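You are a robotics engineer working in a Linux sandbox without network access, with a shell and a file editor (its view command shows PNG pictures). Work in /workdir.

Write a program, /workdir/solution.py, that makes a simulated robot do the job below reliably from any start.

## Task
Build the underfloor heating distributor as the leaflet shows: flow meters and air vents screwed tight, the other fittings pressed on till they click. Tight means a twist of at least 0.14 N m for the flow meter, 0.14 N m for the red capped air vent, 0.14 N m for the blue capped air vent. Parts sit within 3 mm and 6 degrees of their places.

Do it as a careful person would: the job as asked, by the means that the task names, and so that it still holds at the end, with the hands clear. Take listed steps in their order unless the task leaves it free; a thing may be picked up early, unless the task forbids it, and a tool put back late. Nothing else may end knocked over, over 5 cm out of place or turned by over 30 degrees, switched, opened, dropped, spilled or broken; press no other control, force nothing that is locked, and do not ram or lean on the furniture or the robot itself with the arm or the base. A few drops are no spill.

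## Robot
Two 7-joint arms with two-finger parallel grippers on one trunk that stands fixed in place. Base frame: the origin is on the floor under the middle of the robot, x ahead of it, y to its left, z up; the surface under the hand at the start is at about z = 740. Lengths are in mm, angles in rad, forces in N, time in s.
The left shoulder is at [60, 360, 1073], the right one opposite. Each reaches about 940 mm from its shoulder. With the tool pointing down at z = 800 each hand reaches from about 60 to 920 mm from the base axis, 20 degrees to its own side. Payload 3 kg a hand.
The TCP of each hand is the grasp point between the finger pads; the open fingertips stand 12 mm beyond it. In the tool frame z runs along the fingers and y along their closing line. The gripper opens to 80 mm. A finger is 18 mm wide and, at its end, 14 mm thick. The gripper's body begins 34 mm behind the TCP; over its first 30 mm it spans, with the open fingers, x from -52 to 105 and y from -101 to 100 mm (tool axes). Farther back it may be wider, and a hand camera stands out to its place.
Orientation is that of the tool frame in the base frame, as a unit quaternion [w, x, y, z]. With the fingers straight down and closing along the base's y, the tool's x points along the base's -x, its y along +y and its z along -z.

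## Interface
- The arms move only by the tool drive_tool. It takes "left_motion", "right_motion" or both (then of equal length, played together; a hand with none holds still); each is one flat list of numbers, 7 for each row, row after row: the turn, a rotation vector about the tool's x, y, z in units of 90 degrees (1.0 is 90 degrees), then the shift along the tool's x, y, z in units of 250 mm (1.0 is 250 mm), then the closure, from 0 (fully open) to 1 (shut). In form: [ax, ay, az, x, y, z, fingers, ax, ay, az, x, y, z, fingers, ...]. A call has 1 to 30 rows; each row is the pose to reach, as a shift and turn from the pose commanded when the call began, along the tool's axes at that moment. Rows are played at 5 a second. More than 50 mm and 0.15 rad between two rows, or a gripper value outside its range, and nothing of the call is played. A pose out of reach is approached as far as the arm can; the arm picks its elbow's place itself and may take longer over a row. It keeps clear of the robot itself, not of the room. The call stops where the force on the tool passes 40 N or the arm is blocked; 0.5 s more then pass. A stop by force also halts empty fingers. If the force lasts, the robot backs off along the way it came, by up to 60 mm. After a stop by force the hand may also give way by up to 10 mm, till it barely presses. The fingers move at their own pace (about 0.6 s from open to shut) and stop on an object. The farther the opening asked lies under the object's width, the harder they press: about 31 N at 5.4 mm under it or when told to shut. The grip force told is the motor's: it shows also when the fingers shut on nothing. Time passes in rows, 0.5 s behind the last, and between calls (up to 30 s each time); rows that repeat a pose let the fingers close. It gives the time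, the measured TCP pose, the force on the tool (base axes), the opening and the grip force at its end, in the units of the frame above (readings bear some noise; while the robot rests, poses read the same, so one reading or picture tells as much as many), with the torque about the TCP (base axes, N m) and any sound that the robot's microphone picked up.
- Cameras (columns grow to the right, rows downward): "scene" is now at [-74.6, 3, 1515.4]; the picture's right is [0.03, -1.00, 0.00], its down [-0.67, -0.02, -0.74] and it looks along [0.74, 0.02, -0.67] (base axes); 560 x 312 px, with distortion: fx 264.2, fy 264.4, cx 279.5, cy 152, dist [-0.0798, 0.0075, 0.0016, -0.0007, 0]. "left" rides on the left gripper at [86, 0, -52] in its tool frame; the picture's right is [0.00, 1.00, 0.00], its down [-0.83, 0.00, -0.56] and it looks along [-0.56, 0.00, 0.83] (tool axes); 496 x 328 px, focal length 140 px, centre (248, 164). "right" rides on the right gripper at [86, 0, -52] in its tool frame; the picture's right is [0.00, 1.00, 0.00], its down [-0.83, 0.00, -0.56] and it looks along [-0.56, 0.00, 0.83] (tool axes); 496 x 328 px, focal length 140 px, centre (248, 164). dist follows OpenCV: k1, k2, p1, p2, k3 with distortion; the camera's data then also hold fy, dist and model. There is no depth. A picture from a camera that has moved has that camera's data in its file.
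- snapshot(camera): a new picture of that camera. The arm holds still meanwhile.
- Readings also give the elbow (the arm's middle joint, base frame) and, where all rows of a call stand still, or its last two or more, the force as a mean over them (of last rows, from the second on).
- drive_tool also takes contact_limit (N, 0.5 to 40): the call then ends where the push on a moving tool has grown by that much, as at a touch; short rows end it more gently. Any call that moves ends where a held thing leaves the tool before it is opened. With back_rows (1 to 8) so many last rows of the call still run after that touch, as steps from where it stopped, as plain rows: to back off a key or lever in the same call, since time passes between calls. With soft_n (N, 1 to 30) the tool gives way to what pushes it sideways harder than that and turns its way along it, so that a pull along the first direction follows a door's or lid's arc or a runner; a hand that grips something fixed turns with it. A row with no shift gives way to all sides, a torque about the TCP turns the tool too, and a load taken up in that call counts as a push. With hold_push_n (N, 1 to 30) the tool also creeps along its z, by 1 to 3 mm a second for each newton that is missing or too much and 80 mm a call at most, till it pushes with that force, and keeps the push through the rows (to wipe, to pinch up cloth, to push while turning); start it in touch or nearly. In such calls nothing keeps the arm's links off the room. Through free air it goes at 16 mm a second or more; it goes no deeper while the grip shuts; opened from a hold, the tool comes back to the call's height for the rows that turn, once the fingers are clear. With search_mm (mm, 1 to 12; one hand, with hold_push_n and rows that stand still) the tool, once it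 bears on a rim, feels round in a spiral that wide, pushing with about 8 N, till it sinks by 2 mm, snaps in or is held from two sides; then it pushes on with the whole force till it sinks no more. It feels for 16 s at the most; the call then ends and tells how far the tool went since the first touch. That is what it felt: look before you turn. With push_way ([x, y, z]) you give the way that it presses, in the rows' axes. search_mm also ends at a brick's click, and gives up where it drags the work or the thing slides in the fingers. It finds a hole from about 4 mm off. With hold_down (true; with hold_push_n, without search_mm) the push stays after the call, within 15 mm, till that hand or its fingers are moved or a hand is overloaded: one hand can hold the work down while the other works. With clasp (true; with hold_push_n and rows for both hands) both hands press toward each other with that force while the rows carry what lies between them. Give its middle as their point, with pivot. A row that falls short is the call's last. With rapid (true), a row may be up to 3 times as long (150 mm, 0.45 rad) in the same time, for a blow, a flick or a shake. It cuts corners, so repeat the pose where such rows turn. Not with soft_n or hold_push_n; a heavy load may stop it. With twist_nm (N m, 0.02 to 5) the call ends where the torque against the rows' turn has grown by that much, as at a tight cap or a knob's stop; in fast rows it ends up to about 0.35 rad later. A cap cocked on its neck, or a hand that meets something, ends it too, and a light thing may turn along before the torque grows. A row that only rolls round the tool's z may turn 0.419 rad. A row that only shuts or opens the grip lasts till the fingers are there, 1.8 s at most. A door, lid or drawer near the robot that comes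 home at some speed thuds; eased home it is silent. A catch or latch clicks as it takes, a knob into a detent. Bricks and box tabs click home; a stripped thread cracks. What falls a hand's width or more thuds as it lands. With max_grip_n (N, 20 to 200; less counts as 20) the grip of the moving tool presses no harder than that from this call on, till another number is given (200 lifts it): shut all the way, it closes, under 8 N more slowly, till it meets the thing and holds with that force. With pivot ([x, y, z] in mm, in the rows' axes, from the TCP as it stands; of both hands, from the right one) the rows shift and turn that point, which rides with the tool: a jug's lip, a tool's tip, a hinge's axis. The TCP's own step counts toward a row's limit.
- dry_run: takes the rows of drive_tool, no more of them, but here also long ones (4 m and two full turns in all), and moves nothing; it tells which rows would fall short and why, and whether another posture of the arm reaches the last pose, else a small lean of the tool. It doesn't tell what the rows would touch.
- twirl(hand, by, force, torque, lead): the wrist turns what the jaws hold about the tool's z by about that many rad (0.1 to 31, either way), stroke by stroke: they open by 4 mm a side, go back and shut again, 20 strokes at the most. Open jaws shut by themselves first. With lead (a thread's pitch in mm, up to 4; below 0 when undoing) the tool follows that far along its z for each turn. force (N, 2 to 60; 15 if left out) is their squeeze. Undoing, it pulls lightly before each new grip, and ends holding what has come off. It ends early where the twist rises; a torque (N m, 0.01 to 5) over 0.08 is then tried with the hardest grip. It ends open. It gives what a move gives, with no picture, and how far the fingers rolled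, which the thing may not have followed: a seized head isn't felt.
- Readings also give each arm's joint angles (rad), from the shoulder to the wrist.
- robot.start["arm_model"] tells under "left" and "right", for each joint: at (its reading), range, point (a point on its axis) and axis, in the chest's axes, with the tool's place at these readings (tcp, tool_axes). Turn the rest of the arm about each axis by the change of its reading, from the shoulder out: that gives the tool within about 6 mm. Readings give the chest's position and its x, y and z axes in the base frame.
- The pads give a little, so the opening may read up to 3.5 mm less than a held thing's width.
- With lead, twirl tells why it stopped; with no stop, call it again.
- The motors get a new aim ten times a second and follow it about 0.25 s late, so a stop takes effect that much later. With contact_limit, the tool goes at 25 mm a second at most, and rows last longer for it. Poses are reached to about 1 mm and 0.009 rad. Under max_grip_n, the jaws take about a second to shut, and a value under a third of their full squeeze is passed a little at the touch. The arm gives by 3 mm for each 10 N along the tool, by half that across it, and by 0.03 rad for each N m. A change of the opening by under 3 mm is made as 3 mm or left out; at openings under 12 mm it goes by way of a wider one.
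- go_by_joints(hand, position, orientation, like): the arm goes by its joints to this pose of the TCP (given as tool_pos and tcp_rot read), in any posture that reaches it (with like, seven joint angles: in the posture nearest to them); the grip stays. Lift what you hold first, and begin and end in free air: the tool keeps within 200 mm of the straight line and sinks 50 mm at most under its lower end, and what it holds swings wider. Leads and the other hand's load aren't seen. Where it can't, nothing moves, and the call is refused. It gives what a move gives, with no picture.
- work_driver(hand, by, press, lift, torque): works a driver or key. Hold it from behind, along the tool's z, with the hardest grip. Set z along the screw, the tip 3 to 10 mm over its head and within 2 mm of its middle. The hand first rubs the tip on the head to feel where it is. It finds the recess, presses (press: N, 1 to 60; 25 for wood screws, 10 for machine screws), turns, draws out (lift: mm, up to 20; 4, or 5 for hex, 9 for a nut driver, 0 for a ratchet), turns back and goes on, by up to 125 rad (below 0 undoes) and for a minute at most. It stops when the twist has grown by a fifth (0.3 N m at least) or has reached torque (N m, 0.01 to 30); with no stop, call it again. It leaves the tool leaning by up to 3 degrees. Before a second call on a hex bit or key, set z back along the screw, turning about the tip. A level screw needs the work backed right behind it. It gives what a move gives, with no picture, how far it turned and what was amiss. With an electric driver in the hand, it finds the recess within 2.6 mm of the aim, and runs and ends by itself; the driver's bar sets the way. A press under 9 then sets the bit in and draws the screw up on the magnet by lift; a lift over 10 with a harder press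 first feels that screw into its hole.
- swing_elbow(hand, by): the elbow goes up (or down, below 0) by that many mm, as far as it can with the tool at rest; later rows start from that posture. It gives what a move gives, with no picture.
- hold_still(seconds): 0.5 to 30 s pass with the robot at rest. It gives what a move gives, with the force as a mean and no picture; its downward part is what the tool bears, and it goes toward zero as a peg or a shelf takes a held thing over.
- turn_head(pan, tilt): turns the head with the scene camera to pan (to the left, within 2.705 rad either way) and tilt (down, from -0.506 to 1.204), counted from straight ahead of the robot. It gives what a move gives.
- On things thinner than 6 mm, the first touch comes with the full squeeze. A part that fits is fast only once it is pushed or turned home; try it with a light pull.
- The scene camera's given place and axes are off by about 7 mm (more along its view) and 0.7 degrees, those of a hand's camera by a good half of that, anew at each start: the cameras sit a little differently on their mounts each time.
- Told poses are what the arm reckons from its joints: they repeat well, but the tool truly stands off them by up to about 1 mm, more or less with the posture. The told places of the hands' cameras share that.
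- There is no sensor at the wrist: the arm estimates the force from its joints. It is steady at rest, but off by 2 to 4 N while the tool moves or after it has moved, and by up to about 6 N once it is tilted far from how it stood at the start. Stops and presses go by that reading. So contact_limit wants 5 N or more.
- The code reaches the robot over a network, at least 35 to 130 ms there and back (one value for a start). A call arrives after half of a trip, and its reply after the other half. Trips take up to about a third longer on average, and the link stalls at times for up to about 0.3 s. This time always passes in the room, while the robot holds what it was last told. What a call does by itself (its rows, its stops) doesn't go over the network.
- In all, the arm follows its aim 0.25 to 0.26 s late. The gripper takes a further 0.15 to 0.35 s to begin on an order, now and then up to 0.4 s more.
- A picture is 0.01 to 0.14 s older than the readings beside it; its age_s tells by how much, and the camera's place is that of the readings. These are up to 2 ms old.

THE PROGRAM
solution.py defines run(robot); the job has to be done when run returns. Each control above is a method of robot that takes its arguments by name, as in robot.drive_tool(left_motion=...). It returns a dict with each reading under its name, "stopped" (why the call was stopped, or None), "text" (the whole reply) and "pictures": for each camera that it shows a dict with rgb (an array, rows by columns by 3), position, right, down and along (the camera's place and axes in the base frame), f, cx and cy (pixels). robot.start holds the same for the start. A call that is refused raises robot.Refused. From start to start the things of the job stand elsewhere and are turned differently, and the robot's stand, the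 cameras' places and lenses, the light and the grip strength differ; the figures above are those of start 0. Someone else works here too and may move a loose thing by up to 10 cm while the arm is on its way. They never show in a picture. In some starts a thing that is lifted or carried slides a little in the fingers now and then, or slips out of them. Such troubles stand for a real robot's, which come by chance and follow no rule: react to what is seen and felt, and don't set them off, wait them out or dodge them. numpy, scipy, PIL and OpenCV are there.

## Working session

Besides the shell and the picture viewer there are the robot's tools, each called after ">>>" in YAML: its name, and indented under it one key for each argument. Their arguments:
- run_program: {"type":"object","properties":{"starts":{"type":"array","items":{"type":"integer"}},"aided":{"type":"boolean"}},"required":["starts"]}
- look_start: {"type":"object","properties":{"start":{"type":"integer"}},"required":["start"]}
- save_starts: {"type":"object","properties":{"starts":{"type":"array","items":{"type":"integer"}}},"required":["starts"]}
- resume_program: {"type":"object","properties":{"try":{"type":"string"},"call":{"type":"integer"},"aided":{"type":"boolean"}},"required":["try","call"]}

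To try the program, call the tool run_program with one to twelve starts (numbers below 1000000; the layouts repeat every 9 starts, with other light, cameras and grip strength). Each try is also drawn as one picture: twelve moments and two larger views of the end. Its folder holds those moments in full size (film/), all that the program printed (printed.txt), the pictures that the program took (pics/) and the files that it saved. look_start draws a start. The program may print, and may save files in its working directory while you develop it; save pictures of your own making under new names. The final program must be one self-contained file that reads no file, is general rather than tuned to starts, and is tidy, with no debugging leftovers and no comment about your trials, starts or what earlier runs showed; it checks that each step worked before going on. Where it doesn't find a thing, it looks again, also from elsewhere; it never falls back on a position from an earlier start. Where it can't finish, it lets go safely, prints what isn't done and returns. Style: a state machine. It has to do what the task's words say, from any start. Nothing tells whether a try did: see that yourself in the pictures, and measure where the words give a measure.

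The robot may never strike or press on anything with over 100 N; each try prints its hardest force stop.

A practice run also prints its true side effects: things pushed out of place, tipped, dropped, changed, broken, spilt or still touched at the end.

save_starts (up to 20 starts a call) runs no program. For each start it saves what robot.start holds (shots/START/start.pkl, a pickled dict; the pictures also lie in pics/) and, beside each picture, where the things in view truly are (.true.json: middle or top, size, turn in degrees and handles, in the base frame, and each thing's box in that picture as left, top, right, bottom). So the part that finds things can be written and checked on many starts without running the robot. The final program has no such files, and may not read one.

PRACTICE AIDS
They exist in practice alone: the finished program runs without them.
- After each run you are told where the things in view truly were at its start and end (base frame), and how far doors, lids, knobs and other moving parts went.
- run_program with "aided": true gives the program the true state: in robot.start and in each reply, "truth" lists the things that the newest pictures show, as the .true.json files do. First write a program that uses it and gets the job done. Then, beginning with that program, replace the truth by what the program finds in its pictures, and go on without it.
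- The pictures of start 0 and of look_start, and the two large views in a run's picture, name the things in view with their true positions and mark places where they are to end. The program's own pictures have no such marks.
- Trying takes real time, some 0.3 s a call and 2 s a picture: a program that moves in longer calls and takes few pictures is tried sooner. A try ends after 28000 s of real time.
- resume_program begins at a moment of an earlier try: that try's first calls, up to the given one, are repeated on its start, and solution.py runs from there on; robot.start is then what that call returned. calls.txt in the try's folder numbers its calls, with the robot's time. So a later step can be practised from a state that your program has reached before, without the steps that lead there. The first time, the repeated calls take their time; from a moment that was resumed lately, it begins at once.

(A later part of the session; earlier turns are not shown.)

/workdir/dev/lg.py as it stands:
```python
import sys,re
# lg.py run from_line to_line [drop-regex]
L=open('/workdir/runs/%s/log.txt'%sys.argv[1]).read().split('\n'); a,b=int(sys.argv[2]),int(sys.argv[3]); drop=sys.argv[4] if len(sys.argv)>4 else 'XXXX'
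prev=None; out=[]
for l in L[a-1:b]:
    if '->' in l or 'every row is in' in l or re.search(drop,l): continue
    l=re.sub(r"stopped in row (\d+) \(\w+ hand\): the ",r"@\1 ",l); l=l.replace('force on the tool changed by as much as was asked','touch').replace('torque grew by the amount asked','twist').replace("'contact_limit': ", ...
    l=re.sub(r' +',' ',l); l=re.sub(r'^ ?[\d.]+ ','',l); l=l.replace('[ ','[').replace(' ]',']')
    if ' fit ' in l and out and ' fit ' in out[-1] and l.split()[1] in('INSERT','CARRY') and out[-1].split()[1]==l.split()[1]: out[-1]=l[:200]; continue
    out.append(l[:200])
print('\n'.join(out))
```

>>> run_program:
  starts: [29,32,35,24,18]
  aided: true

```text
start 29: the program ran to its end; ended at 353 s after 185 calls; force stops 0; side effects: none; picture: runs/031_start29/film.png
truly, at the start (base frame, mm): red banded manifold bar middle [930.0, 258.0, 778.0], turned -90.0 degrees; blue banded manifold bar middle [930.0, -267.0, 778.0], turned -90.0 degrees; bar clamp middle [560.0, 254.0, 747.0], turned -105.0 degrees; bar clamp middle [564.0, 328.0, 747.0], turned -60.0 degrees; bar clamp middle [689.0, -292.0, 747.0], turned -74.0 degrees; bar clamp middle [631.0, -473.0, 747.0], turned -113.0 degrees; flow meter middle [835.0, 139.0, 769.0], turned -78.0 degrees; flow meter middle [849.0, 243.0, 769.0], turned -121.0 degrees; flow meter middle [848.0, 378.0, 769.0], turned -58.0 degrees; valve actuator middle [828.0, -186.0, 765.0], turned -123.0 degrees; valve actuator middle [738.0, -198.0, 765.0], turned -87.0 degrees; valve actuator middle [858.0, -429.0, 765.0], turned -69.0 degrees; red capped air vent middle [755.0, 197.0, 764.0], turned -126.0 degrees; blue capped air vent middle [650.0, -234.0, 764.0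], turned -88.0 degrees; red dial thermometer middle [801.0, 320.0, 751.0], turned -81.0 degrees; blue dial thermometer middle [795.0, -263.0, 751.0], turned -126.0 degrees
truly, at the end (base frame, mm): red banded manifold bar middle [930.0, 258.0, 778.0], turned -90.0 degrees; blue banded manifold bar middle [901.0, -281.0, 775.0], turned -79.0 degrees; bar clamp middle [560.0, 254.0, 747.0], turned -105.0 degrees; bar clamp middle [564.0, 328.0, 747.0], turned -60.0 degrees; bar clamp middle [689.0, -292.0, 747.0], turned -74.0 degrees; bar clamp middle [631.0, -473.0, 747.0], turned -113.0 degrees; flow meter middle [585.0, 125.0, 769.0], turned -70.0 degrees; flow meter middle [849.0, 243.0, 769.0], turned -121.0 degrees; flow meter middle [848.0, 378.0, 769.0], turned -58.0 degrees; valve actuator middle [584.0, -146.0, 765.0], turned -119.0 degrees; valve actuator middle [738.0, -198.0, 765.0], turned -87.0 degrees; valve actuator middle [858.0, -429.0, 765.0], turned -69.0 degrees; red capped air vent middle [755.0, 197.0, 764.0], turned -126.0 degrees; blue capped air vent middle [650.0, -234.0, 764.0], turned -88.0 degrees; red dial thermometer middle [801.0, 320.0, 751.0], turned -81.0 degrees; blue dial thermometer middle [795.0, -263.0, 751.0], turned -126.0 degrees
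Giving up: no way to take the blue bar to its place.
Not fitted: blue bar, red bar, clamp, clamp, clamp, clamp, flow meter, flow meter, flow meter, actuator, actuator, actuator, blue vent, red vent, red thermometer, blue thermometer, red wheel, blue wheel.
robot 353 s, real 422 s, 185 calls, 64 pictures

start 32: the program ran to its end; ended at 436 s after 876 calls; force stops 0; side effects: none; picture: runs/031_start32/film.png
truly, at the start (base frame, mm): red banded manifold bar middle [930.0, 258.0, 778.0], turned -90.0 degrees; blue banded manifold bar middle [930.0, -267.0, 778.0], turned -90.0 degrees; bar clamp middle [742.0, 324.0, 747.0], turned -109.0 degrees; bar clamp middle [566.0, 419.0, 747.0], turned -61.0 degrees; bar clamp middle [783.0, -399.0, 747.0], turned -89.0 degrees; bar clamp middle [701.0, -395.0, 747.0], turned -80.0 degrees; flow meter middle [790.0, 252.0, 769.0], turned -107.0 degrees; flow meter middle [730.0, 264.0, 769.0], turned -115.0 degrees; flow meter middle [844.0, 387.0, 769.0], turned -98.0 degrees; valve actuator middle [825.0, -209.0, 765.0], turned -83.0 degrees; valve actuator middle [855.0, -295.0, 765.0], turned -77.0 degrees; valve actuator middle [848.0, -357.0, 765.0], turned -98.0 degrees; red capped air vent middle [770.0, 170.0, 764.0], turned -123.0 degrees; blue capped air vent middle [702.0, -276.0, 764.0], turned -104.0 degrees; red dial thermometer middle [824.0, 323.0, 751.0], turned -114.0 degrees; blue dial thermometer middle [639.0, -331.0, 751.0], turned -110.0 degrees
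truly, at the end (base frame, mm): red banded manifold bar middle [930.0, 258.0, 778.0], turned -90.0 degrees; blue banded manifold bar middle [930.0, -267.0, 778.0], turned -90.0 degrees; bar clamp middle [583.0, 275.0, 747.0], turned -167.0 degrees; bar clamp middle [566.0, 419.0, 747.0], turned -61.0 degrees; bar clamp middle [783.0, -399.0, 747.0], turned -89.0 degrees; bar clamp middle [701.0, -395.0, 747.0], turned -80.0 degrees; flow meter middle [790.0, 252.0, 769.0], turned -107.0 degrees; flow meter middle [730.0, 264.0, 769.0], turned -115.0 degrees; flow meter middle [844.0, 387.0, 769.0], turned -98.0 degrees; valve actuator middle [825.0, -209.0, 765.0], turned -83.0 degrees; valve actuator middle [855.0, -295.0, 765.0], turned -77.0 degrees; valve actuator middle [848.0, -357.0, 765.0], turned -98.0 degrees; red capped air vent middle [584.0, 123.0, 764.0], turned -123.0 degrees; blue capped air vent middle [702.0, -276.0, 764.0], turned -104.0 degrees; red dial thermometer middle [824.0, 323.0, 751.0], turned -114.0 degrees; blue dial thermometer middle [639.0, -331.0, 751.0], turned -110.0 degrees
PICK: row 1 steps farther than a row can; nothing moved
Not fitted: blue bar, red bar, clamp, clamp, clamp, clamp, flow meter, flow meter, flow meter, actuator, actuator, actuator, blue vent, red vent, red thermometer, blue thermometer, red wheel, blue wheel.
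robot 436 s, real 646 s, 876 calls, 66 pictures

start 35: the program ran to its end; ended at 332 s after 178 calls; force stops 0; side effects: none; picture: runs/031_start35/film.png
truly, at the start (base frame, mm): red banded manifold bar middle [930.0, 258.0, 778.0], turned -90.0 degrees; blue banded manifold bar middle [930.0, -267.0, 778.0], turned -90.0 degrees; bar clamp middle [569.0, 224.0, 747.0], turned -102.0 degrees; bar clamp middle [818.0, 460.0, 747.0], turned -93.0 degrees; bar clamp middle [568.0, -323.0, 747.0], turned -70.0 degrees; bar clamp middle [653.0, -423.0, 747.0], turned -96.0 degrees; flow meter middle [818.0, 161.0, 769.0], turned -94.0 degrees; flow meter middle [835.0, 232.0, 769.0], turned -86.0 degrees; flow meter middle [847.0, 401.0, 769.0], turned -98.0 degrees; valve actuator middle [787.0, -183.0, 765.0], turned -91.0 degrees; valve actuator middle [815.0, -255.0, 765.0], turned -72.0 degrees; valve actuator middle [837.0, -432.0, 765.0], turned -69.0 degrees; red capped air vent middle [734.0, 199.0, 764.0], turned -97.0 degrees; blue capped air vent middle [693.0, -244.0, 764.0], turned -90.0 degrees; red dial thermometer middle [854.0, 288.0, 751.0], turned -61.0 degrees; blue dial thermometer middle [772.0, -330.0, 751.0], turned -102.0 degrees
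truly, at the end (base frame, mm): red banded manifold bar middle [930.0, 258.0, 778.0], turned -90.0 degrees; blue banded manifold bar middle [908.0, -275.0, 777.0], turned -76.0 degrees; bar clamp middle [569.0, 224.0, 747.0], turned -102.0 degrees; bar clamp middle [818.0, 460.0, 747.0], turned -93.0 degrees; bar clamp middle [568.0, -323.0, 747.0], turned -70.0 degrees; bar clamp middle [653.0, -423.0, 747.0], turned -96.0 degrees; flow meter middle [583.0, 125.0, 769.0], turned -93.0 degrees; flow meter middle [835.0, 232.0, 769.0], turned -86.0 degrees; flow meter middle [847.0, 401.0, 769.0], turned -98.0 degrees; valve actuator middle [584.0, -145.0, 765.0], turned -99.0 degrees; valve actuator middle [849.0, -218.0, 765.0], turned -78.0 degrees; valve actuator middle [837.0, -432.0, 765.0], turned -69.0 degrees; red capped air vent middle [734.0, 199.0, 764.0], turned -97.0 degrees; blue capped air vent middle [693.0, -244.0, 764.0], turned -90.0 degrees; red dial thermometer middle [854.0, 288.0, 751.0], turned -61.0 degrees; blue dial thermometer middle [772.0, -330.0, 751.0], turned -102.0 degrees
Giving up: no way to take the blue bar to its place.
Not fitted: blue bar, red bar, clamp, clamp, clamp, clamp, flow meter, flow meter, flow meter, actuator, actuator, actuator, blue vent, red vent, red thermometer, blue thermometer, red wheel, blue wheel.
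robot 332 s, real 379 s, 178 calls, 63 pictures

start 24: the program ran to its end; ended at 325 s after 163 calls; force stops 0; side effects: none; picture: runs/031_start24/film.png
truly, at the start (base frame, mm): red banded manifold bar middle [930.0, 258.0, 778.0], turned -90.0 degrees; blue banded manifold bar middle [930.0, -267.0, 778.0], turned -90.0 degrees; bar clamp middle [764.0, 291.0, 747.0], turned -62.0 degrees; bar clamp middle [582.0, 432.0, 747.0], turned -127.0 degrees; bar clamp middle [580.0, -295.0, 747.0], turned -69.0 degrees; bar clamp middle [578.0, -406.0, 747.0], turned -124.0 degrees; flow meter middle [767.0, 219.0, 769.0], turned -110.0 degrees; flow meter middle [858.0, 240.0, 769.0], turned -117.0 degrees; flow meter middle [834.0, 345.0, 769.0], turned -95.0 degrees; valve actuator middle [845.0, -200.0, 765.0], turned -102.0 degrees; valve actuator middle [851.0, -265.0, 765.0], turned -65.0 degrees; valve actuator middle [845.0, -428.0, 765.0], turned -97.0 degrees; red capped air vent middle [638.0, 108.0, 764.0], turned -112.0 degrees; blue capped air vent middle [686.0, -231.0, 764.0], turned -82.0 degrees; red dial thermometer middle [683.0, 310.0, 751.0], turned -118.0 degrees; blue dial thermometer middle [801.0, -346.0, 751.0], turned -85.0 degrees
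truly, at the end (base frame, mm): red banded manifold bar middle [930.0, 258.0, 778.0], turned -90.0 degrees; blue banded manifold bar middle [900.0, -277.0, 775.0], turned -79.0 degrees; bar clamp middle [764.0, 291.0, 747.0], turned -62.0 degrees; bar clamp middle [582.0, 432.0, 747.0], turned -127.0 degrees; bar clamp middle [580.0, -295.0, 747.0], turned -69.0 degrees; bar clamp middle [578.0, -406.0, 747.0], turned -124.0 degrees; flow meter middle [767.0, 219.0, 769.0], turned -110.0 degrees; flow meter middle [858.0, 240.0, 769.0], turned -117.0 degrees; flow meter middle [834.0, 345.0, 769.0], turned -95.0 degrees; valve actuator middle [582.0, -145.0, 765.0], turned -113.0 degrees; valve actuator middle [583.0, -56.0, 765.0], turned -72.0 degrees; valve actuator middle [845.0, -428.0, 765.0], turned -97.0 degrees; red capped air vent middle [638.0, 108.0, 764.0], turned -112.0 degrees; blue capped air vent middle [686.0, -231.0, 764.0], turned -82.0 degrees; red dial thermometer middle [683.0, 310.0, 751.0], turned -118.0 degrees; blue dial thermometer middle [801.0, -346.0, 751.0], turned -85.0 degrees
Giving up: no way to take the blue bar to its place.
Not fitted: blue bar, red bar, clamp, clamp, clamp, clamp, flow meter, flow meter, flow meter, actuator, actuator, actuator, blue vent, red vent, red thermometer, blue thermometer, red wheel, blue wheel.
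robot 325 s, real 363 s, 163 calls, 60 pictures

start 18: the program ran to its end; ended at 347 s after 180 calls; force stops 0; side effects: none; picture: runs/031_start18/film.png
truly, at the start (base frame, mm): red banded manifold bar middle [930.0, 259.0, 778.0], turned -90.0 degrees; blue banded manifold bar middle [930.0, -266.0, 778.0], turned -90.0 degrees; bar clamp middle [566.0, 288.0, 747.0], turned -123.0 degrees; bar clamp middle [606.0, 342.0, 747.0], turned -94.0 degrees; bar clamp middle [598.0, -376.0, 747.0], turned -52.0 degrees; bar clamp middle [744.0, -387.0, 747.0], turned -95.0 degrees; flow meter middle [729.0, 215.0, 769.0], turned -76.0 degrees; flow meter middle [835.0, 234.0, 769.0], turned -120.0 degrees; flow meter middle [856.0, 338.0, 769.0], turned -126.0 degrees; valve actuator middle [847.0, -238.0, 765.0], turned -81.0 degrees; valve actuator middle [747.0, -205.0, 765.0], turned -112.0 degrees; valve actuator middle [857.0, -347.0, 765.0], turned -60.0 degrees; red capped air vent middle [764.0, 161.0, 764.0], turned -65.0 degrees; blue capped air vent middle [833.0, -166.0, 764.0], turned -117.0 degrees; red dial thermometer middle [729.0, 292.0, 751.0], turned -97.0 degrees; blue dial thermometer middle [735.0, -289.0, 751.0], turned -63.0 degrees
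truly, at the end (base frame, mm): red banded manifold bar middle [930.0, 259.0, 778.0], turned -90.0 degrees; blue banded manifold bar middle [901.0, -275.0, 775.0], turned -79.0 degrees; bar clamp middle [566.0, 288.0, 747.0], turned -123.0 degrees; bar clamp middle [606.0, 342.0, 747.0], turned -94.0 degrees; bar clamp middle [598.0, -376.0, 747.0], turned -52.0 degrees; bar clamp middle [744.0, -387.0, 747.0], turned -95.0 degrees; flow meter middle [729.0, 215.0, 769.0], turned -76.0 degrees; flow meter middle [835.0, 234.0, 769.0], turned -120.0 degrees; flow meter middle [856.0, 338.0, 769.0], turned -126.0 degrees; valve actuator middle [584.0, -264.0, 765.0], turned -87.0 degrees; valve actuator middle [747.0, -205.0, 765.0], turned -112.0 degrees; valve actuator middle [857.0, -347.0, 765.0], turned -60.0 degrees; red capped air vent middle [584.0, 126.0, 764.0], turned -70.0 degrees; blue capped air vent middle [583.0, -174.0, 764.0], turned -140.0 degrees; red dial thermometer middle [729.0, 292.0, 751.0], turned -97.0 degrees; blue dial thermometer middle [735.0, -289.0, 751.0], turned -63.0 degrees
Giving up: no way to take the blue bar to its place.
Not fitted: blue bar, red bar, clamp, clamp, clamp, clamp, flow meter, flow meter, flow meter, actuator, actuator, actuator, blue vent, red vent, red thermometer, blue thermometer, red wheel, blue wheel.
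robot 347 s, real 392 s, 180 calls, 62 pictures
```

```bash
cd /workdir/dev; grep -h "BAR " ../runs/031_*/log.txt | sed -E 's/ +/ /g; s/\[ /[/g' | cut -d' ' -f3,6- | cut -c1-170; n=$(grep -n "BAR grip" ../runs/031_start24/log.txt | head -1 | cut -d: -f1); python3 lg.py 031_start24 $((n-12)) $((n+16)) 'fit|look' | cut -c1-150; grep -B3 -A1 "TROUBLE" ../runs/031_start32/log.txt | cut -c1-220 | sed -E 's/ +/ /g'; grep -c dry_run ../runs/031_start32/log.txt;  grep MOVE ../runs/031_start32/log.txt | sed -E 's/ +/ /g; s/joints.*//' | cut -c1-190 | head -12
```

```text
c86 grip centre in tool [-2.8 0. 1.1] tilt 28 yaw -90.0 tool [-83. -13. 29.] o 32.0 grip 41.0 F [1.0, 0.5, -2.4] T [-0.25, 0.0, 0.11]
c88 end centre in tool [-3. -0.1 -0.2] tilt 2 yaw -90.0 tool [-90. -17. -0.] o 32.0 grip 41.0 F [1.1, -1.3, -6.1] T [0.28, 0.03, 0.09]
c102 grip centre in tool [-4.5 -0.4 1.2] tilt 28 yaw -88.0 tool [-78. -18. 30.] o 32.0 grip 40.8 F [4.2, 0.5, 5.6] T [-1.23, -0.05, 0.34]
c104 end centre in tool [-5.8 -0.6 1.9] tilt 4 yaw -91.0 tool [-91. -24. -0.] o 32.0 grip 41.2 F [1.4, -1.9, -8.1] T [0.28, 0.06, -0.02]
c118 grip centre in tool [-4.5 -0.1 -0.9] tilt 28 yaw -87.0 tool [-80. -14. 29.] o 32.0 grip 40.6 F [2.9, -0.3, 2.1] T [-0.76, -0.14, 0.22]
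c120 end centre in tool [-4.4 -0.2 -1.2] tilt 3 yaw -90.0 tool [-90. -18. -0.] o 32.0 grip 40.8 F [1.8, -1.2, -5.4] T [0.18, 0.12, 0.13]
c134 grip centre in tool [-2.2 -0.1 -0.2] tilt 27 yaw -88.0 tool [-81. -14. 27.] o 32.0 grip 41.0 F [0.9, -1.1, -2.5] T [-0.06, -0.08, 0.13]
c136 end centre in tool [-2.8 0. 1.3] tilt 1 yaw -90.0 tool [-90. -17. -0.] o 32.0 grip 41.0 F [0.5, -1.2, -6.2] T [0.21, -0.14, 0.05]
c150 grip centre in tool [-2.5 -0.2 0.5] tilt 24 yaw -85.0 tool [-78. -15. 25.] o 32.0 grip 40.9 F [2.2, -1.5, 1.2] T [-0.69, -0.07, 0.09]
c152 end centre in tool [-1.6 0. 0. ] tilt 2 yaw -91.0 tool [-91. -17. -0.] o 32.0 grip 40.7 F [-0.1, -1.7, -6.1] T [0.32, 0.03, 0.03]
c166 grip centre in tool [-3.2 0.5 1.8] tilt 24 yaw -82.0 tool [-74. -15. 25.] o 32.0 grip 41.0 F [1.9, 0.5, -4.1] T [-0.1, -0.03, 0.03]
c168 end centre in tool [-2.7 0.3 2.4] tilt 1 yaw -90.0 tool [-90. -17. 0.] o 32.0 grip 41.2 F [0.4, -0.8, -6.3] T [0.18, 0.1, 0.07]
c73 grip centre in tool [-3.6 0.2 -0.4] tilt 28 yaw -88.0 tool [-81. -14. 29.] o 32.1 grip 30.6 F [3.0, 0.9, 3.4] T [-0.85, 0.11, 0.66]
c75 end centre in tool [-3.1 0.1 0.2] tilt 4 yaw -90.0 tool [-90. -18. 0.] o 31.9 grip 31.5 F [0.2, 1.1, -6.4] T [0.05, -0.15, 0.28]
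c89 grip centre in tool [-1.7 -0.2 -0.2] tilt 28 yaw -87.0 tool [-80. -14. 29.] o 32.1 grip 30.7 F [1.8, 0.8, 1.1] T [-0.69, -0.22, 0.5]
c91 end centre in tool [-2.4 -0.2 0.2] tilt 3 yaw -90.0 tool [-91. -18. 0.] o 31.9 grip 30.8 F [-0.6, -0.4, -5.7] T [0.22, 0.0, 0.24]
c105 grip centre in tool [-4.3 0.3 -0.4] tilt 26 yaw -86.0 tool [-79. -14. 27.] o 31.9 grip 31.0 F [2.8, -1.6, 0.3] T [-0.41, -0.23, 0.43]
c107 end centre in tool [-4.7 0.2 -0.4] tilt 3 yaw -90.0 tool [-91. -18. -0.] o 31.9 grip 31.1 F [-0.4, -0.5, -5.5] T [0.17, -0.06, 0.33]
c121 grip centre in tool [-1.9 -0.4 1.2] tilt 24 yaw -84.0 tool [-77. -14. 24.] o 31.9 grip 31.1 F [0.9, -0.6, -2.7] T [-0.17, -0.13, 0.43]
c123 end centre in tool [-1.9 0.3 0.6] tilt 1 yaw -90.0 tool [-90. -17. 0.] o 31.9 grip 30.7 F [-0.2, -0.3, -6.0] T [0.23, -0.15, 0.24]
c137 grip centre in tool [-1.8 0.1 2.9] tilt 24 yaw -83.0 tool [-75. -15. 25.] o 31.9 grip 30.8 F [-0.9, -0.6, -4.5] T [-0.04, -0.26, 0.35]
c139 end centre in tool [-2.5 -0.3 2.7] tilt 2 yaw -90.0 tool [-90. -16. 0.] o 31.9 grip 31.1 F [0.9, 0.1, -5.8] T [0.16, 0.1, 0.46]
c75 grip centre in tool [-6. -0.7 -1.5] tilt 30 yaw -90.0 tool [-83. -12. 31.] o 32.0 grip 39.0 F [-0.2, -0.1, -0.6] T [-0.53, -0.08, 0.15]
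c77 end centre in tool [-5.5 -0.4 -0.4] tilt 3 yaw -90.0 tool [-90. -17. 0.] o 32.0 grip 38.5 F [0.5, -1.2, -3.3] T [0.11, 0.07, -0.02]
c91 grip centre in tool [-3.4 -0.2 -0.5] tilt 26 yaw -88.0 tool [-82. -14. 27.] o 32.0 grip 39.5 F [4.2, 0.0, 5.7] T [-1.08, 0.17, 0.71]
c93 end centre in tool [-4.4 0.3 -0. ] tilt 4 yaw -91.0 tool [-91. -19. -0.] o 32.0 grip 39.2 F [0.2, -1.0, -5.2] T [-0.01, 0.08, 0.1]
c107 grip centre in tool [-3.2 -0.7 -0.4] tilt 26 yaw -88.0 tool [-81. -14. 27.] o 32.0 grip 39.4 F [3.8, -1.4, 1.9] T [-0.74, -0.02, 0.62]
c109 end centre in tool [-3.5 -0.1 0.1] tilt 3 yaw -91.0 tool [-91. -18. -0.] o 32.0 grip 39.4 F [1.3, -3.1, -4.3] T [0.25, 0.2, 0.14]
c123 grip centre in tool [-3.6 0.1 -0.7] tilt 26 yaw -87.0 tool [-81. -14. 27.] o 32.0 grip 39.3 F [1.8, -0.2, 3.4] T [-1.06, -0.01, 0.43]
c125 end centre in tool [-4.1 -0.3 -0.2] tilt 4 yaw -90.0 tool [-91. -18. -0.] o 32.0 grip 38.9 F [1.7, 2.2, -3.0] T [-0.29, 0.11, 0.24]
c139 grip centre in tool [-3.3 -0.2 -0.3] tilt 24 yaw -87.0 tool [-81. -14. 25.] o 32.0 grip 38.8 F [3.7, -0.4, 0.8] T [-0.72, 0.26, 0.46]
c141 end centre in tool [-4.1 -0.2 0.2] tilt 3 yaw -90.0 tool [-90. -18. -0.] o 32.0 grip 38.8 F [0.0, -0.3, -3.6] T [0.05, 0.02, 0.04]
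c155 grip centre in tool [-2.1 0.5 0.3] tilt 24 yaw -85.0 tool [-79. -15. 25.] o 32.0 grip 38.9 F [2.0, -0.4, 0.1] T [-0.49, -0.01, 0.37]
c157 end centre in tool [-2.9 0.1 0.9] tilt 1 yaw -90.0 tool [-90. -17. -0.] o 32.0 grip 38.7 F [-0.7, -1.7, -4.8] T [0.22, -0.09, -0.04]
c171 grip centre in tool [-2.4 -0.1 1.9] tilt 24 yaw -82.0 tool [-75. -15. 25.] o 32.0 grip 38.8 F [2.8, -3.6, -4.1] T [0.12, 0.14, 0.47]
c173 end centre in tool [-2. 0.3 1.6] tilt 2 yaw -90.0 tool [-90. -17. 0.] o 32.0 grip 39.0 F [-0.5, -4.8, -4.8] T [0.42, -0.05, 0.06]
c84 grip centre in tool [-6.4 0.3 -0.7] tilt 30 yaw -88.0 tool [-81. -13. 31.] o 32.0 grip 35.8 F [4.3, 1.3, 3.6] T [-1.19, 0.16, 0.57]
c86 end centre in tool [-6.2 -0.5 -0.8] tilt 3 yaw -90.0 tool [-91. -18. -0.] o 32.0 grip 35.9 F [0.4, -0.3, -6.3] T [0.08, 0.29, 0.21]
c100 grip centre in tool [-1. -0.4 -0.4] tilt 29 yaw -87.0 tool [-81. -12. 29.] o 32.0 grip 36.2 F [0.1, 0.5, 1.8] T [-1.25, 0.27, -0.11]
c102 end centre in tool [-1.4 -0.4 -0.6] tilt 6 yaw -89.0 tool [-89. -18. 0.] o 32.0 grip 36.2 F [1.2, -1.2, -6.2] T [0.11, 0.38, 0.26]
c116 grip centre in tool [-2. -0.3 -0.1] tilt 28 yaw -87.0 tool [-79. -13. 29.] o 32.0 grip 36.0 F [2.2, -0.4, 2.4] T [-0.9, 0.11, 0.54]
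c118 end centre in tool [-2.1 -0.3 0.7] tilt 3 yaw -91.0 tool [-91. -18. -0.] o 32.0 grip 36.3 F [0.3, -0.7, -5.6] T [0.04, 0.16, 0.23]
c132 grip centre in tool [-2.2 -0.7 -0.5] tilt 26 yaw -86.0 tool [-80. -14. 27.] o 32.0 grip 35.9 F [4.7, -0.3, 2.9] T [-0.96, 0.12, 0.67]
c134 end centre in tool [-3.6 -0.7 0.2] tilt 3 yaw -91.0 tool [-91. -18. -0.] o 32.0 grip 35.8 F [0.7, -0.8, -5.7] T [-0.06, 0.06, 0.36]
c148 grip centre in tool [-2.2 -0.1 -0.3] tilt 26 yaw -85.0 tool [-78. -14. 27.] o 32.0 grip 31.8 F [3.8, -1.7, 1.1] T [-0.96, 0.08, 0.51]
c150 end centre in tool [-2.7 0. 0.3] tilt 2 yaw -90.0 tool [-90. -18. -0.] o 32.0 grip 31.9 F [1.0, -0.9, -5.3] T [0.14, 0.16, 0.2]
c164 grip centre in tool [-1.3 -0.6 -2. ] tilt 24 yaw -81.0 tool [-78. -9. 24.] o 32.0 grip 35.8 F [4.1, -0.7, 1.5] T [-1.15, -0.09, 0.63]
c166 end centre in tool [-1.1 0.1 -2.4] tilt 4 yaw -91.0 tool [-91. -12. -0.] o 32.0 grip 36.2 F [0.6, 0.0, -6.0] T [0.04, 0.24, 0.28]
c66 PICK drive r 20 [894.1 -269.6 844.4] [-88.2 -3.8 28.1] o 62.4 F [0.1, 0.1, 0.1] Tz 0.18 
c68 PICK drive r 8 {cl8.0} [927. -265.1 781.2] [-88.2 -3.2 28.] o 62.4 F [0.2, 0.7, 0.0] Tz 0.27 
c70 PICK drive r 2 {g200} [926.8 -265.4 780.5] [-88.3 -3.2 27.7] o 33.6 F [-2.3, 0.0, 0.3] Tz 0.24 
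c71 PICK drive r 6 [927.2 -265.9 784.9] [-82. -12.5 29.2] o 31.9 F [-0.2, 1.5, 3.0] Tz 0.17 
c72 PICK drive r 1 [924.5 -266.4 786.4] [-81.5 -13.7 28.9] o 32.1 F [3.0, 0.9, 3.4] Tz 0.66 
c72 PICK hold [-28.4 0. 6.7] planned [-28.3 -4.9 7.5]
c73 CARRY BAR grip centre in tool [-3.6 0.2 -0.4] tilt 28 yaw -88.0 tool [-81. -14. 29.] o 32.1 grip 30.6 F [3.0, 0.9, 3.4] T [-0.85, 0.11, 0.66]
c74 CARRY drive r 19 [712.9 -2.1 896.2] [-90.5 -18.2 0.] o 31.9 F [0.2, 1.1, -6.4] Tz 0.28 
c75 CARRY BAR end centre in tool [-3.1 0.1 0.2] tilt 4 yaw -90.0 tool [-90. -18. 0.] o 31.9 grip 31.5 F [0.2, 1.1, -6.4] T [0.05, -0.15, 0.28]
c76 CARRY drive r 19 [922.6 -267. 820.1] [-82. -13.8 28.8] o 31.9 F [0.6, -1.1, -5.8] Tz 0.15 
c77 CARRY drive r 9 {cl8.0} [924.8 -265.7 785.4] [-81.5 -13.3 28.7] o 31.9 F [0.4, 0.3, -5.7] Tz 0.19 
c78 CARRY drive r 2 [925.5 -265.7 787.] [-81.3 -13.7 28.9] o 46.4 F [1.9, 1.1, 2.2] Tz 0.25 
c79 CARRY drive r 4 [897.6 -282.5 836.6] [-81.5 -13.7 28.7] o 46.0 F [0.8, -1.2, -0.2] Tz 0.27 
c81 PLAN MOVE right blue bar [927.8 -294.2 766.4] tilt 0.0 yaw 1.7 pick [924.3 -269.1 782.][-80.6 -14.1 28.9] place [709.7 -1.9 799.8][-90.1 -16. 0.] 
c82 PICK drive r 5 [892.1 -274.1 844.5] [-86.4 -3.5 28.] o 61.9 F [0.5, -0.4, 0.0] Tz 0.03 
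 299.6 c138 PLAN MOVE right clamp [ 807.2 -605.4 871.3] tilt 143.2 yaw -54.7 pick [ 794.4 -590.4 870.9][-63.6 -44.6 110.9] place [ 570. -492.9 755.5][-60. 15. -0.] ASIDE score 12.6 joints [-0.585, 0.618, 1.04,
 299.6 c138 PLAN -> PICK cpu 1.8
 311.5 c139 PICK drive r 30 [ 710.3 -421.8 884.6] [-69.4 26.2 59.5] o 79.9 F [2.8, 0.7, 0.8] Tz 0.17 ['right hand out of reach, approached as far as the arm can: row 25 (row 25: joint 2, 7 at its end (1 is at
 311.5 c140 PICK TROUBLE
 311.5 c140 PICK -> RECOVER cpu 0.0
727
 147.2 c62 PLAN MOVE left clamp [740.4 321.8 741.1] tilt 25.8 yaw -15.3 pick [743.8 327.6 761.7][75.2 -5.3 4.8] place [580. 273.7 761.4][15. 20. -0.] ASIDE score 8.9 
 200.8 c81 PLAN MOVE right clamp [ 389.2 -209.6 757.7] tilt 48.6 yaw 149.7 pick [ 385. -205.1 765. ][ 76.3 -56.6 -1.3] place [ 502. -206.3 755.5][60. 15. 0.] ASIDE score 14.5 
 216.5 c92 PLAN MOVE right clamp [ 611.5 -475. 876.3] tilt 67.0 yaw -50.3 pick [ 624.2 -489. 888.9][-49. -37. -1.] place [ 578.7 -473.4 762.2][-30. 30. -0.] ASIDE score 8.5 
 258.3 c115 PLAN MOVE right clamp [ 398.7 -204.3 766.2] tilt 54.9 yaw -72.0 pick [ 385.2 -201.5 782.7][ 18.6 1.4 -22.7] place [ 508.8 -203.8 760.3][ 15. -50. -0.] ASIDE score 7.1 
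 299.6 c138 PLAN MOVE right clamp [ 807.2 -605.4 871.3] tilt 143.2 yaw -54.7 pick [ 794.4 -590.4 870.9][-63.6 -44.6 110.9] place [ 570. -492.9 755.5][-60. 15. -0.] ASIDE score 12.6 
 414.8 c865 PLAN MOVE left red vent [769. 170.1 739.9] tilt 0.0 yaw 30.4 pick [769. 170.1 770.4][-59.6 -0. 0. ] place [582.7 124.5 770.4][-60. -0. 0.] ASIDE score 9.9 
```

```bash
cd /workdir/dev; ls; ls src; wc -l src/*; cat build.sh; cat src/00_head.py src/10_shapes.py
```

```text
bad1.pk
bad2.pk
barp.pk
bars.py
build.sh
cal0.py
cal5.pkl
cal_run5.pkl
colours.pk
crop.py
debug.py
dims.py
e1.py
e10.py
e11.py
e12.py
e2.py
e20.py
e21.py
e22.py
e23.py
e24.py
e3.py
e4.py
e5.py
e6.py
e7.py
e8.py
e9.py
ed.py
geo.py
h1.py
h2.py
lg.py
lib0.py
lib1.py
lib2.py
load.py
nominal.pk
o0.txt
o1.txt
offs.py
pix.npy
pk.py
proto.py
protolib.py
rises.py
screws.py
sets.py
show.py
slips.py
src
src_026
src_027
src_028
src_029
t1.py
t10.py
t11.py
t12.py
t13.py
t14.py
t15.py
t16.py
t17.py
t18.py
t19.py
t2.py
t20.py
t21.py
t22.py
t23.py
t24.py
t25.py
t26.py
t27.py
t28.py
t29.py
t3.py
t30.py
t31.py
t32.py
t33.py
t34.py
t35.py
t36.py
t37.py
t38.py
t39.py
t4.py
t5.py
t6.py
t7.py
t8.py
t9.py
00_head.py
10_shapes.py
20_camera.py
30_fit.py
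35_world.py
40_plan.py
50_hand.py
60_machine.py
  111 src/00_head.py
  203 src/10_shapes.py
  167 src/20_camera.py
  183 src/30_fit.py
  200 src/35_world.py
  359 src/40_plan.py
  109 src/50_hand.py
  490 src/60_machine.py
 1822 total
#!/bin/bash
# usage: build.sh [final] | build.sh [extra dev files...]
cd /workdir/dev
if [ "$1" = final ]; then cat src/*.py > ../solution.py; else cat src/*.py debug.py "$@" > ../solution.py; fi
python3 -m py_compile ../solution.py && wc -l ../solution.py
"""Builds the underfloor heating distributor in the order of its leaflet.

Lengths are in mm, angles in degrees unless noted, and places are in the robot's base frame.
"""
import re
from copy import copy
from dataclasses import dataclass
from enum import Enum
from functools import cached_property, lru_cache, partial

import cv2
import numpy as np
from scipy.optimize import least_squares
from scipy.spatial.transform import Rotation

# ---------------------------------------------------------------- geometry

UP = np.array([0.0, 0.0, 1.0])
DOWN = np.diag([-1.0, 1.0, -1.0])       # fingers down, closing along the base's y
SIGN = {"left": 1, "right": -1}


def vec(*values):
    return np.array(values, float)


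def unit(vectors):
    return vectors / np.linalg.norm(vectors, axis=-1, keepdims=True)


def turn(axes, angles):
    return Rotation.from_euler(axes, angles, degrees=True).as_matrix()


def tool(yaw, lean=0.0, roll=0.0):
    """Orientation of a tool that points down, rolled, leaning forward and then yawed."""
    return turn("ZYX", [yaw, -lean, roll]) @ DOWN


def heading(rots):
    """The yaw of tools: where their cameras look."""
    return np.degrees(np.arctan2(-rots[..., 1, 0], -rots[..., 0, 0]))


def about(axes):
    """Turns about these axes, by as many degrees as they are long."""
    return Rotation.from_rotvec(axes, degrees=True).as_matrix()


def between(rot, other):
    return float(np.degrees(Rotation.from_matrix(rot.T @ other).magnitude()))


def swing(start, goal):
    """The least turn that takes one direction into another."""
    axis = np.cross(start, goal)
    return about(unit(axis + 1e-12) * np.degrees(np.arctan2(np.linalg.norm(axis), start @ goal)))


def wrap(angle, period=360.0):
    return (angle + period / 2) % period - period / 2


def ramp(values, zero, one):
    return np.clip((values - zero) / (one - zero), 0, 1)


def flat(point):
    return vec(point[0], point[1], 0.0)


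def apart(a, b):
    return float(np.hypot(a[0] - b[0], a[1] - b[1]))


class Pose:
    def __init__(self, pos, rot):
        self.pos, self.rot = pos, rot

    def __matmul__(self, other):
        return Pose(self.place(other.pos), self.rot @ other.rot)

    @property
    def tilt(self):
        return float(np.degrees(np.arccos(np.clip(self.rot[2, 2], -1, 1))))

    @property
    def yaw(self):
        return float(np.degrees(np.arctan2(self.rot[1, 0], self.rot[0, 0])))

    def place(self, points):
        return self.pos + points @ self.rot.T

    def inverse(self):
        return Pose(-self.pos @ self.rot, self.rot.T)

    def shifted(self, shift):
        return Pose(self.pos + shift, self.rot)

    def turned(self, rot, pivot):
        return Pose(pivot + rot @ (self.pos - pivot), rot @ self.rot)

    def near(self, other, way, angle):
        return np.linalg.norm(self.pos - other.pos) < way and between(self.rot, other.rot) < angle

    def at_height(self, z):
        return Pose(flat(self.pos) + z * UP, self.rot)


class Trouble(Exception):
    """A step did not go as planned."""


# ---------------------------------------------------------------- shapes of the things

RED, BLUE, WHITE, BLACK, BRASS, GREY, WOOD = range(7)      # the last two are not told apart in pictures


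class Solid:
    """A convex piece of one colour between two rings of corners."""

    def __init__(self, low, high, colour):
        n = len(low)
        self.colour, self.corners = colour, np.vstack([low, high])
        this, following = np.arange(n), (np.arange(n) + 1) % n
        faces = np.vstack([np.c_[this, following, this + n], [0, 1, 2], [n, n + 1, n + 2]])
        a, b, c = self.corners[faces.T]
        normals = unit(np.cross(b - a, c - a))
        self.normals = normals * np.sign(np.sum(normals * (a - self.corners.mean(0)), 1))[:, None]
        self.levels = np.sum(self.normals * a, 1)
        # Each edge: its two corners and the two faces that meet in it.
        self.edges = np.vstack([np.c_[this, following, this, this * 0 + n],
                                np.c_[this + n, following + n, this, this * 0 + n + 1],
                                np.c_[following, following + n, this, following]])


def block(xs, ys, zs, colour):
    ring = vec(xs[0], ys[0], xs[1], ys[0], xs[1], ys[1], xs[0], ys[1]).reshape(4, 2)
    return Solid(*(np.c_[ring, np.full(4, z)] for z in zs), colour)


def drum(radii, zs, colour, x=0.0, y=0.0, sides=20):
    """An upright cylinder or, with two radii, a cone."""
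    angles = np.arange(sides) * 2 * np.pi / sides
    return Solid(*(np.c_[x + r * np.cos(angles), y + r * np.sin(angles), np.full(sides, z)]
                   for r, z in zip(np.broadcast_to(radii, 2), zs)), colour)


class Shape:
    """A thing as a set of solids in its own frame, whose origin is the middle of its foot."""

    def __init__(self, *solids):
        self.solids = solids
        self.corners = np.vstack([s.corners for s in solids])
        self.colours = np.array([s.colour for s in solids])
        most = max(len(s.levels) for s in solids)
        self.normals = np.float32([np.resize(s.normals, (most, 3)) for s in solids])
        self.levels = np.float32([np.resize(s.levels, most) for s in solids])
        self.middle = (self.corners.min(0) + self.corners.max(0)) / 2
        self.radius = np.linalg.norm(self.corners - self.middle, axis=1).max()

    def cast(self, origins, rays):
        """How far each ray goes till it meets a solid, and which one that is."""
        normals = self.normals.reshape(-1, 3).T
        shape = (-1, *self.levels.shape)
        rates = (np.float32(rays) @ normals).reshape(shape) + np.float32(1e-9)
        steps = (self.levels - (np.float32(origins) @ normals).reshape(shape)) / rates
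        enter = np.where(rates < 0, steps, -np.inf).max(2)
        leave = np.where(rates > 0, steps, np.inf).min(2)
        depths = np.where((enter < leave) & (enter > 0), enter, np.inf)
        return depths.min(1), depths.argmin(1)

    def holds(self, points):
        return (np.einsum("sfk,nk->nsf", self.normals, np.float32(points)) < self.levels).all(2).any(1)

    @cached_property
    def frame(self):
        """Points along all edges."""
        points = np.vstack([np.linspace(*solid.corners[ends], int(np.ptp(solid.corners[ends], axis=0).max() / 6) + 2)
                            for solid in self.solids for ends in solid.edges[:, :2]])
        return points[np.unique(np.round(points / 5), axis=0, return_index=True)[1]]

    @cached_property
    def skin(self):
        """Points spread over the open surface where its colour is known: places, normals and colours."""
        rng = np.random.default_rng(0)
        rays = unit(rng.normal(size=(4000, 3)))
        origins = rng.uniform(self.corners.min(0), self.corners.max(0), rays.shape) - 2.1 * self.radius * rays
        depths, which = self.cast(origins, rays)
        colours = np.where(np.isfinite(depths), self.colours[which], GREY)
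        groups = [np.flatnonzero(colours == colour) for colour in range(GREY)]
        shares = np.sqrt([len(group) for group in groups])
        hit = np.concatenate([group[:int(140 * share / shares.sum())] for group, share in zip(groups, shares)])
        points, which = origins[hit] + depths[hit, None] * rays[hit], which[hit]
        face = (np.einsum("nfk,nk->nf", self.normals[which], points) - self.levels[which]).argmax(1)
        return np.float32(points), self.normals[which, face], colours[hit]


def prism(ring, ys, colour):
    """A piece along a bar, from the corners of its cross-section about the bar's axis."""
    return Solid(*(np.c_[ring[:, 0], np.full(len(ring), y), ring[:, 1] + 16] for y in ys), colour)


def hexagon(radius):
    angles = np.radians(np.arange(30, 390, 60))
    return radius * np.c_[np.cos(angles), np.sin(angles)]


def bevelled(half, low, high, bevel=3.5):
    side = vec(half - bevel, low, half, low + bevel, half, high - bevel, half - bevel, high).reshape(4, 2)
    return np.vstack([side, side[::-1] * [-1, 1]])


BARS = ("red bar", "blue bar")
STUDS = (0.0, -48.0, 48.0)                      # places along a bar
VENT_STUD, DIAL_STUD, WHEEL_STEM = -130.0, 126.0, 172.0
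BAR_TOP = 32.0
SEATS = {"red": vec(48, 0, 68), "blue": vec(-48, 0, 40)}
BRACKETS = (88.0, -88.0)
PINS = (22.4, -22.4)


def bar_shape(colour, stud):
    return Shape(
        prism(bevelled(16, -16, 16), (-148, 147.5), GREY), prism(bevelled(15, -16.5, 14.5), (148.5, 189.5), BRASS),
        prism(hexagon(15.9), (189.5, 204), BRASS), prism(hexagon(10.8), (-157.3, -148), BRASS),
        *(block((x, x + 0.3), (-66, 66), (7, 25), colour) for x in (-16.3, 16)),
        *(block((-20, 20), (y - 2, y + 2), (2, 29), GREY) for y in (-74, 74)),
        *(drum(13.2, (32, 32.3), colour, y=y) for y in STUDS),
        *(drum(stud, (32.3, 41), BRASS, y=y) for y in STUDS),
        *(drum(9.5, (-18, 0), GREY, y=y) for y in STUDS),
        drum(4.3, (32, 40.3), BRASS, y=VENT_STUD), drum(4.5, (32, 39.7), BRASS, y=DIAL_STUD),
        drum(4, (30.5, 41.3), GREY, y=WHEEL_STEM))


def board_shape():
    solids = [block((-97, 97), (-124, 124), (0, 12), WOOD)]
    for y in BRACKETS:
        ys = (y - 10, y + 10)
        solids.append(block((-84, 84), ys, (12, 15), GREY))
        for colour, (x, _, z) in zip((RED, BLUE), SEATS.values()):
            solids += [block((x - 28, x + 28), ys, (15, z), GREY),
                       block((x - 28.3, x - 28), (y - 8, y + 8), (z - 15, z - 1), colour)]
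            for pin in PINS:
                solids += [block((x + pin - 5.4, x + pin + 5.4), ys, (z, z + 32), BLACK),
                           drum(2.4, (z + 32, z + 41), GREY, x + pin, y, 8)]
    return Shape(*solids)


def vent_shape(colour):
    return Shape(drum(11.5, (0, 10.6), BRASS), drum(14.2, (10.6, 35), BRASS), drum((14.2, 6), (35, 40), BRASS),
                 drum(7.7, (40, 48.5), colour))


def thermometer_shape(colour):
    return Shape(drum(10, (0, 10.5), GREY), drum(16.6, (10.5, 22), colour), drum(14.1, (22, 22.4), WHITE))


def wheel_shape(colour):
    return Shape(drum(10, (0, 10), colour), drum(20, (10, 21.6), colour), drum(4.9, (21.6, 23.2), GREY))


def finger_shape():
    """A finger in the tool's axes, from the middle of the grip at its pad."""
    def ring(ys, z):
        return vec(-10, ys[0], z, 10, ys[0], z, 10, ys[1], z, -10, ys[1], z).reshape(4, 3)
    return Shape(block((-9.5, 9.5), (0, 14.5), (-7, 12.5), GREY), Solid(ring((2, 16), -7), ring((12, 30), -36), GREY))


SHAPES = {
    "finger": finger_shape(),
    "board": board_shape(),
    "rest": Shape(block((-25, 25), (-125, 125), (0, 6), WOOD),
                  *(block((-25, 25), (y - 10, y + 10), (6, 26), WOOD) for y in (-112, 112))),
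    "red bar": bar_shape(RED, 5.4), "blue bar": bar_shape(BLUE, 10.3),
    "clamp": Shape(block((-28, 28), (-10, 10), (0, 14), BLACK)),
    "flow meter": Shape(drum(12.7, (0, 13), BRASS), drum(10.3, (13, 21.5), RED), drum(7.3, (21.5, 56.3), WHITE),
                        drum(7.2, (56.3, 58.9), RED)),
    "actuator": Shape(drum(16, (0, 12), GREY), drum(19.6, (12, 43.6), WHITE),
                      drum((19.6, 12.2), (43.6, 48.4), WHITE), drum(9.2, (48.4, 50.8), BLUE)),
    "red vent": vent_shape(RED), "blue vent": vent_shape(BLUE),
    "red thermometer": thermometer_shape(RED), "blue thermometer": thermometer_shape(BLUE),
    "red wheel": wheel_shape(RED), "blue wheel": wheel_shape(BLUE),
}


class Thing(Pose):
    def __init__(self, name, pose):
        super().__init__(pose.pos, pose.rot)
        self.name, self.shape, self.reliefs = name, SHAPES[name], {}

    @property
    def middle(self):
        return self.place(self.shape.middle)

    def put(self, pose):
        self.pos, self.rot, self.reliefs = pose.pos, pose.rot, {}

    def cast(self, origins, rays):
        return self.shape.cast((origins - self.pos) @ self.rot, rays @ self.rot)

    def relief(self, margin):
        """The height of its top, grown all round by a margin, on a grid of whole mm; and where that begins."""
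        if not self.reliefs:
            corners = self.place(self.shape.corners)
            low, high = np.int32(corners.min(0)) - 1, np.int32(corners.max(0)) + 2
            grid = np.dstack(np.meshgrid(*map(np.arange, low[:2], high[:2]), high[2], indexing="ij"))
            depths = np.array([self.cast(row, vec(0.001, 0.002, -1)[None])[0] for row in grid])
            self.reliefs[0] = np.float32(np.maximum(high[2] - depths, 0)), low[:2]
        if margin not in self.reliefs:
            (heights, corner), wide = self.reliefs[0], int(margin)
            disc = np.uint8(np.hypot(*np.ogrid[-wide:wide + 1, -wide:wide + 1]) <= margin)
            self.reliefs[margin] = cv2.dilate(np.pad(heights, wide), disc) + margin, corner - wide
        return self.reliefs[margin]
```

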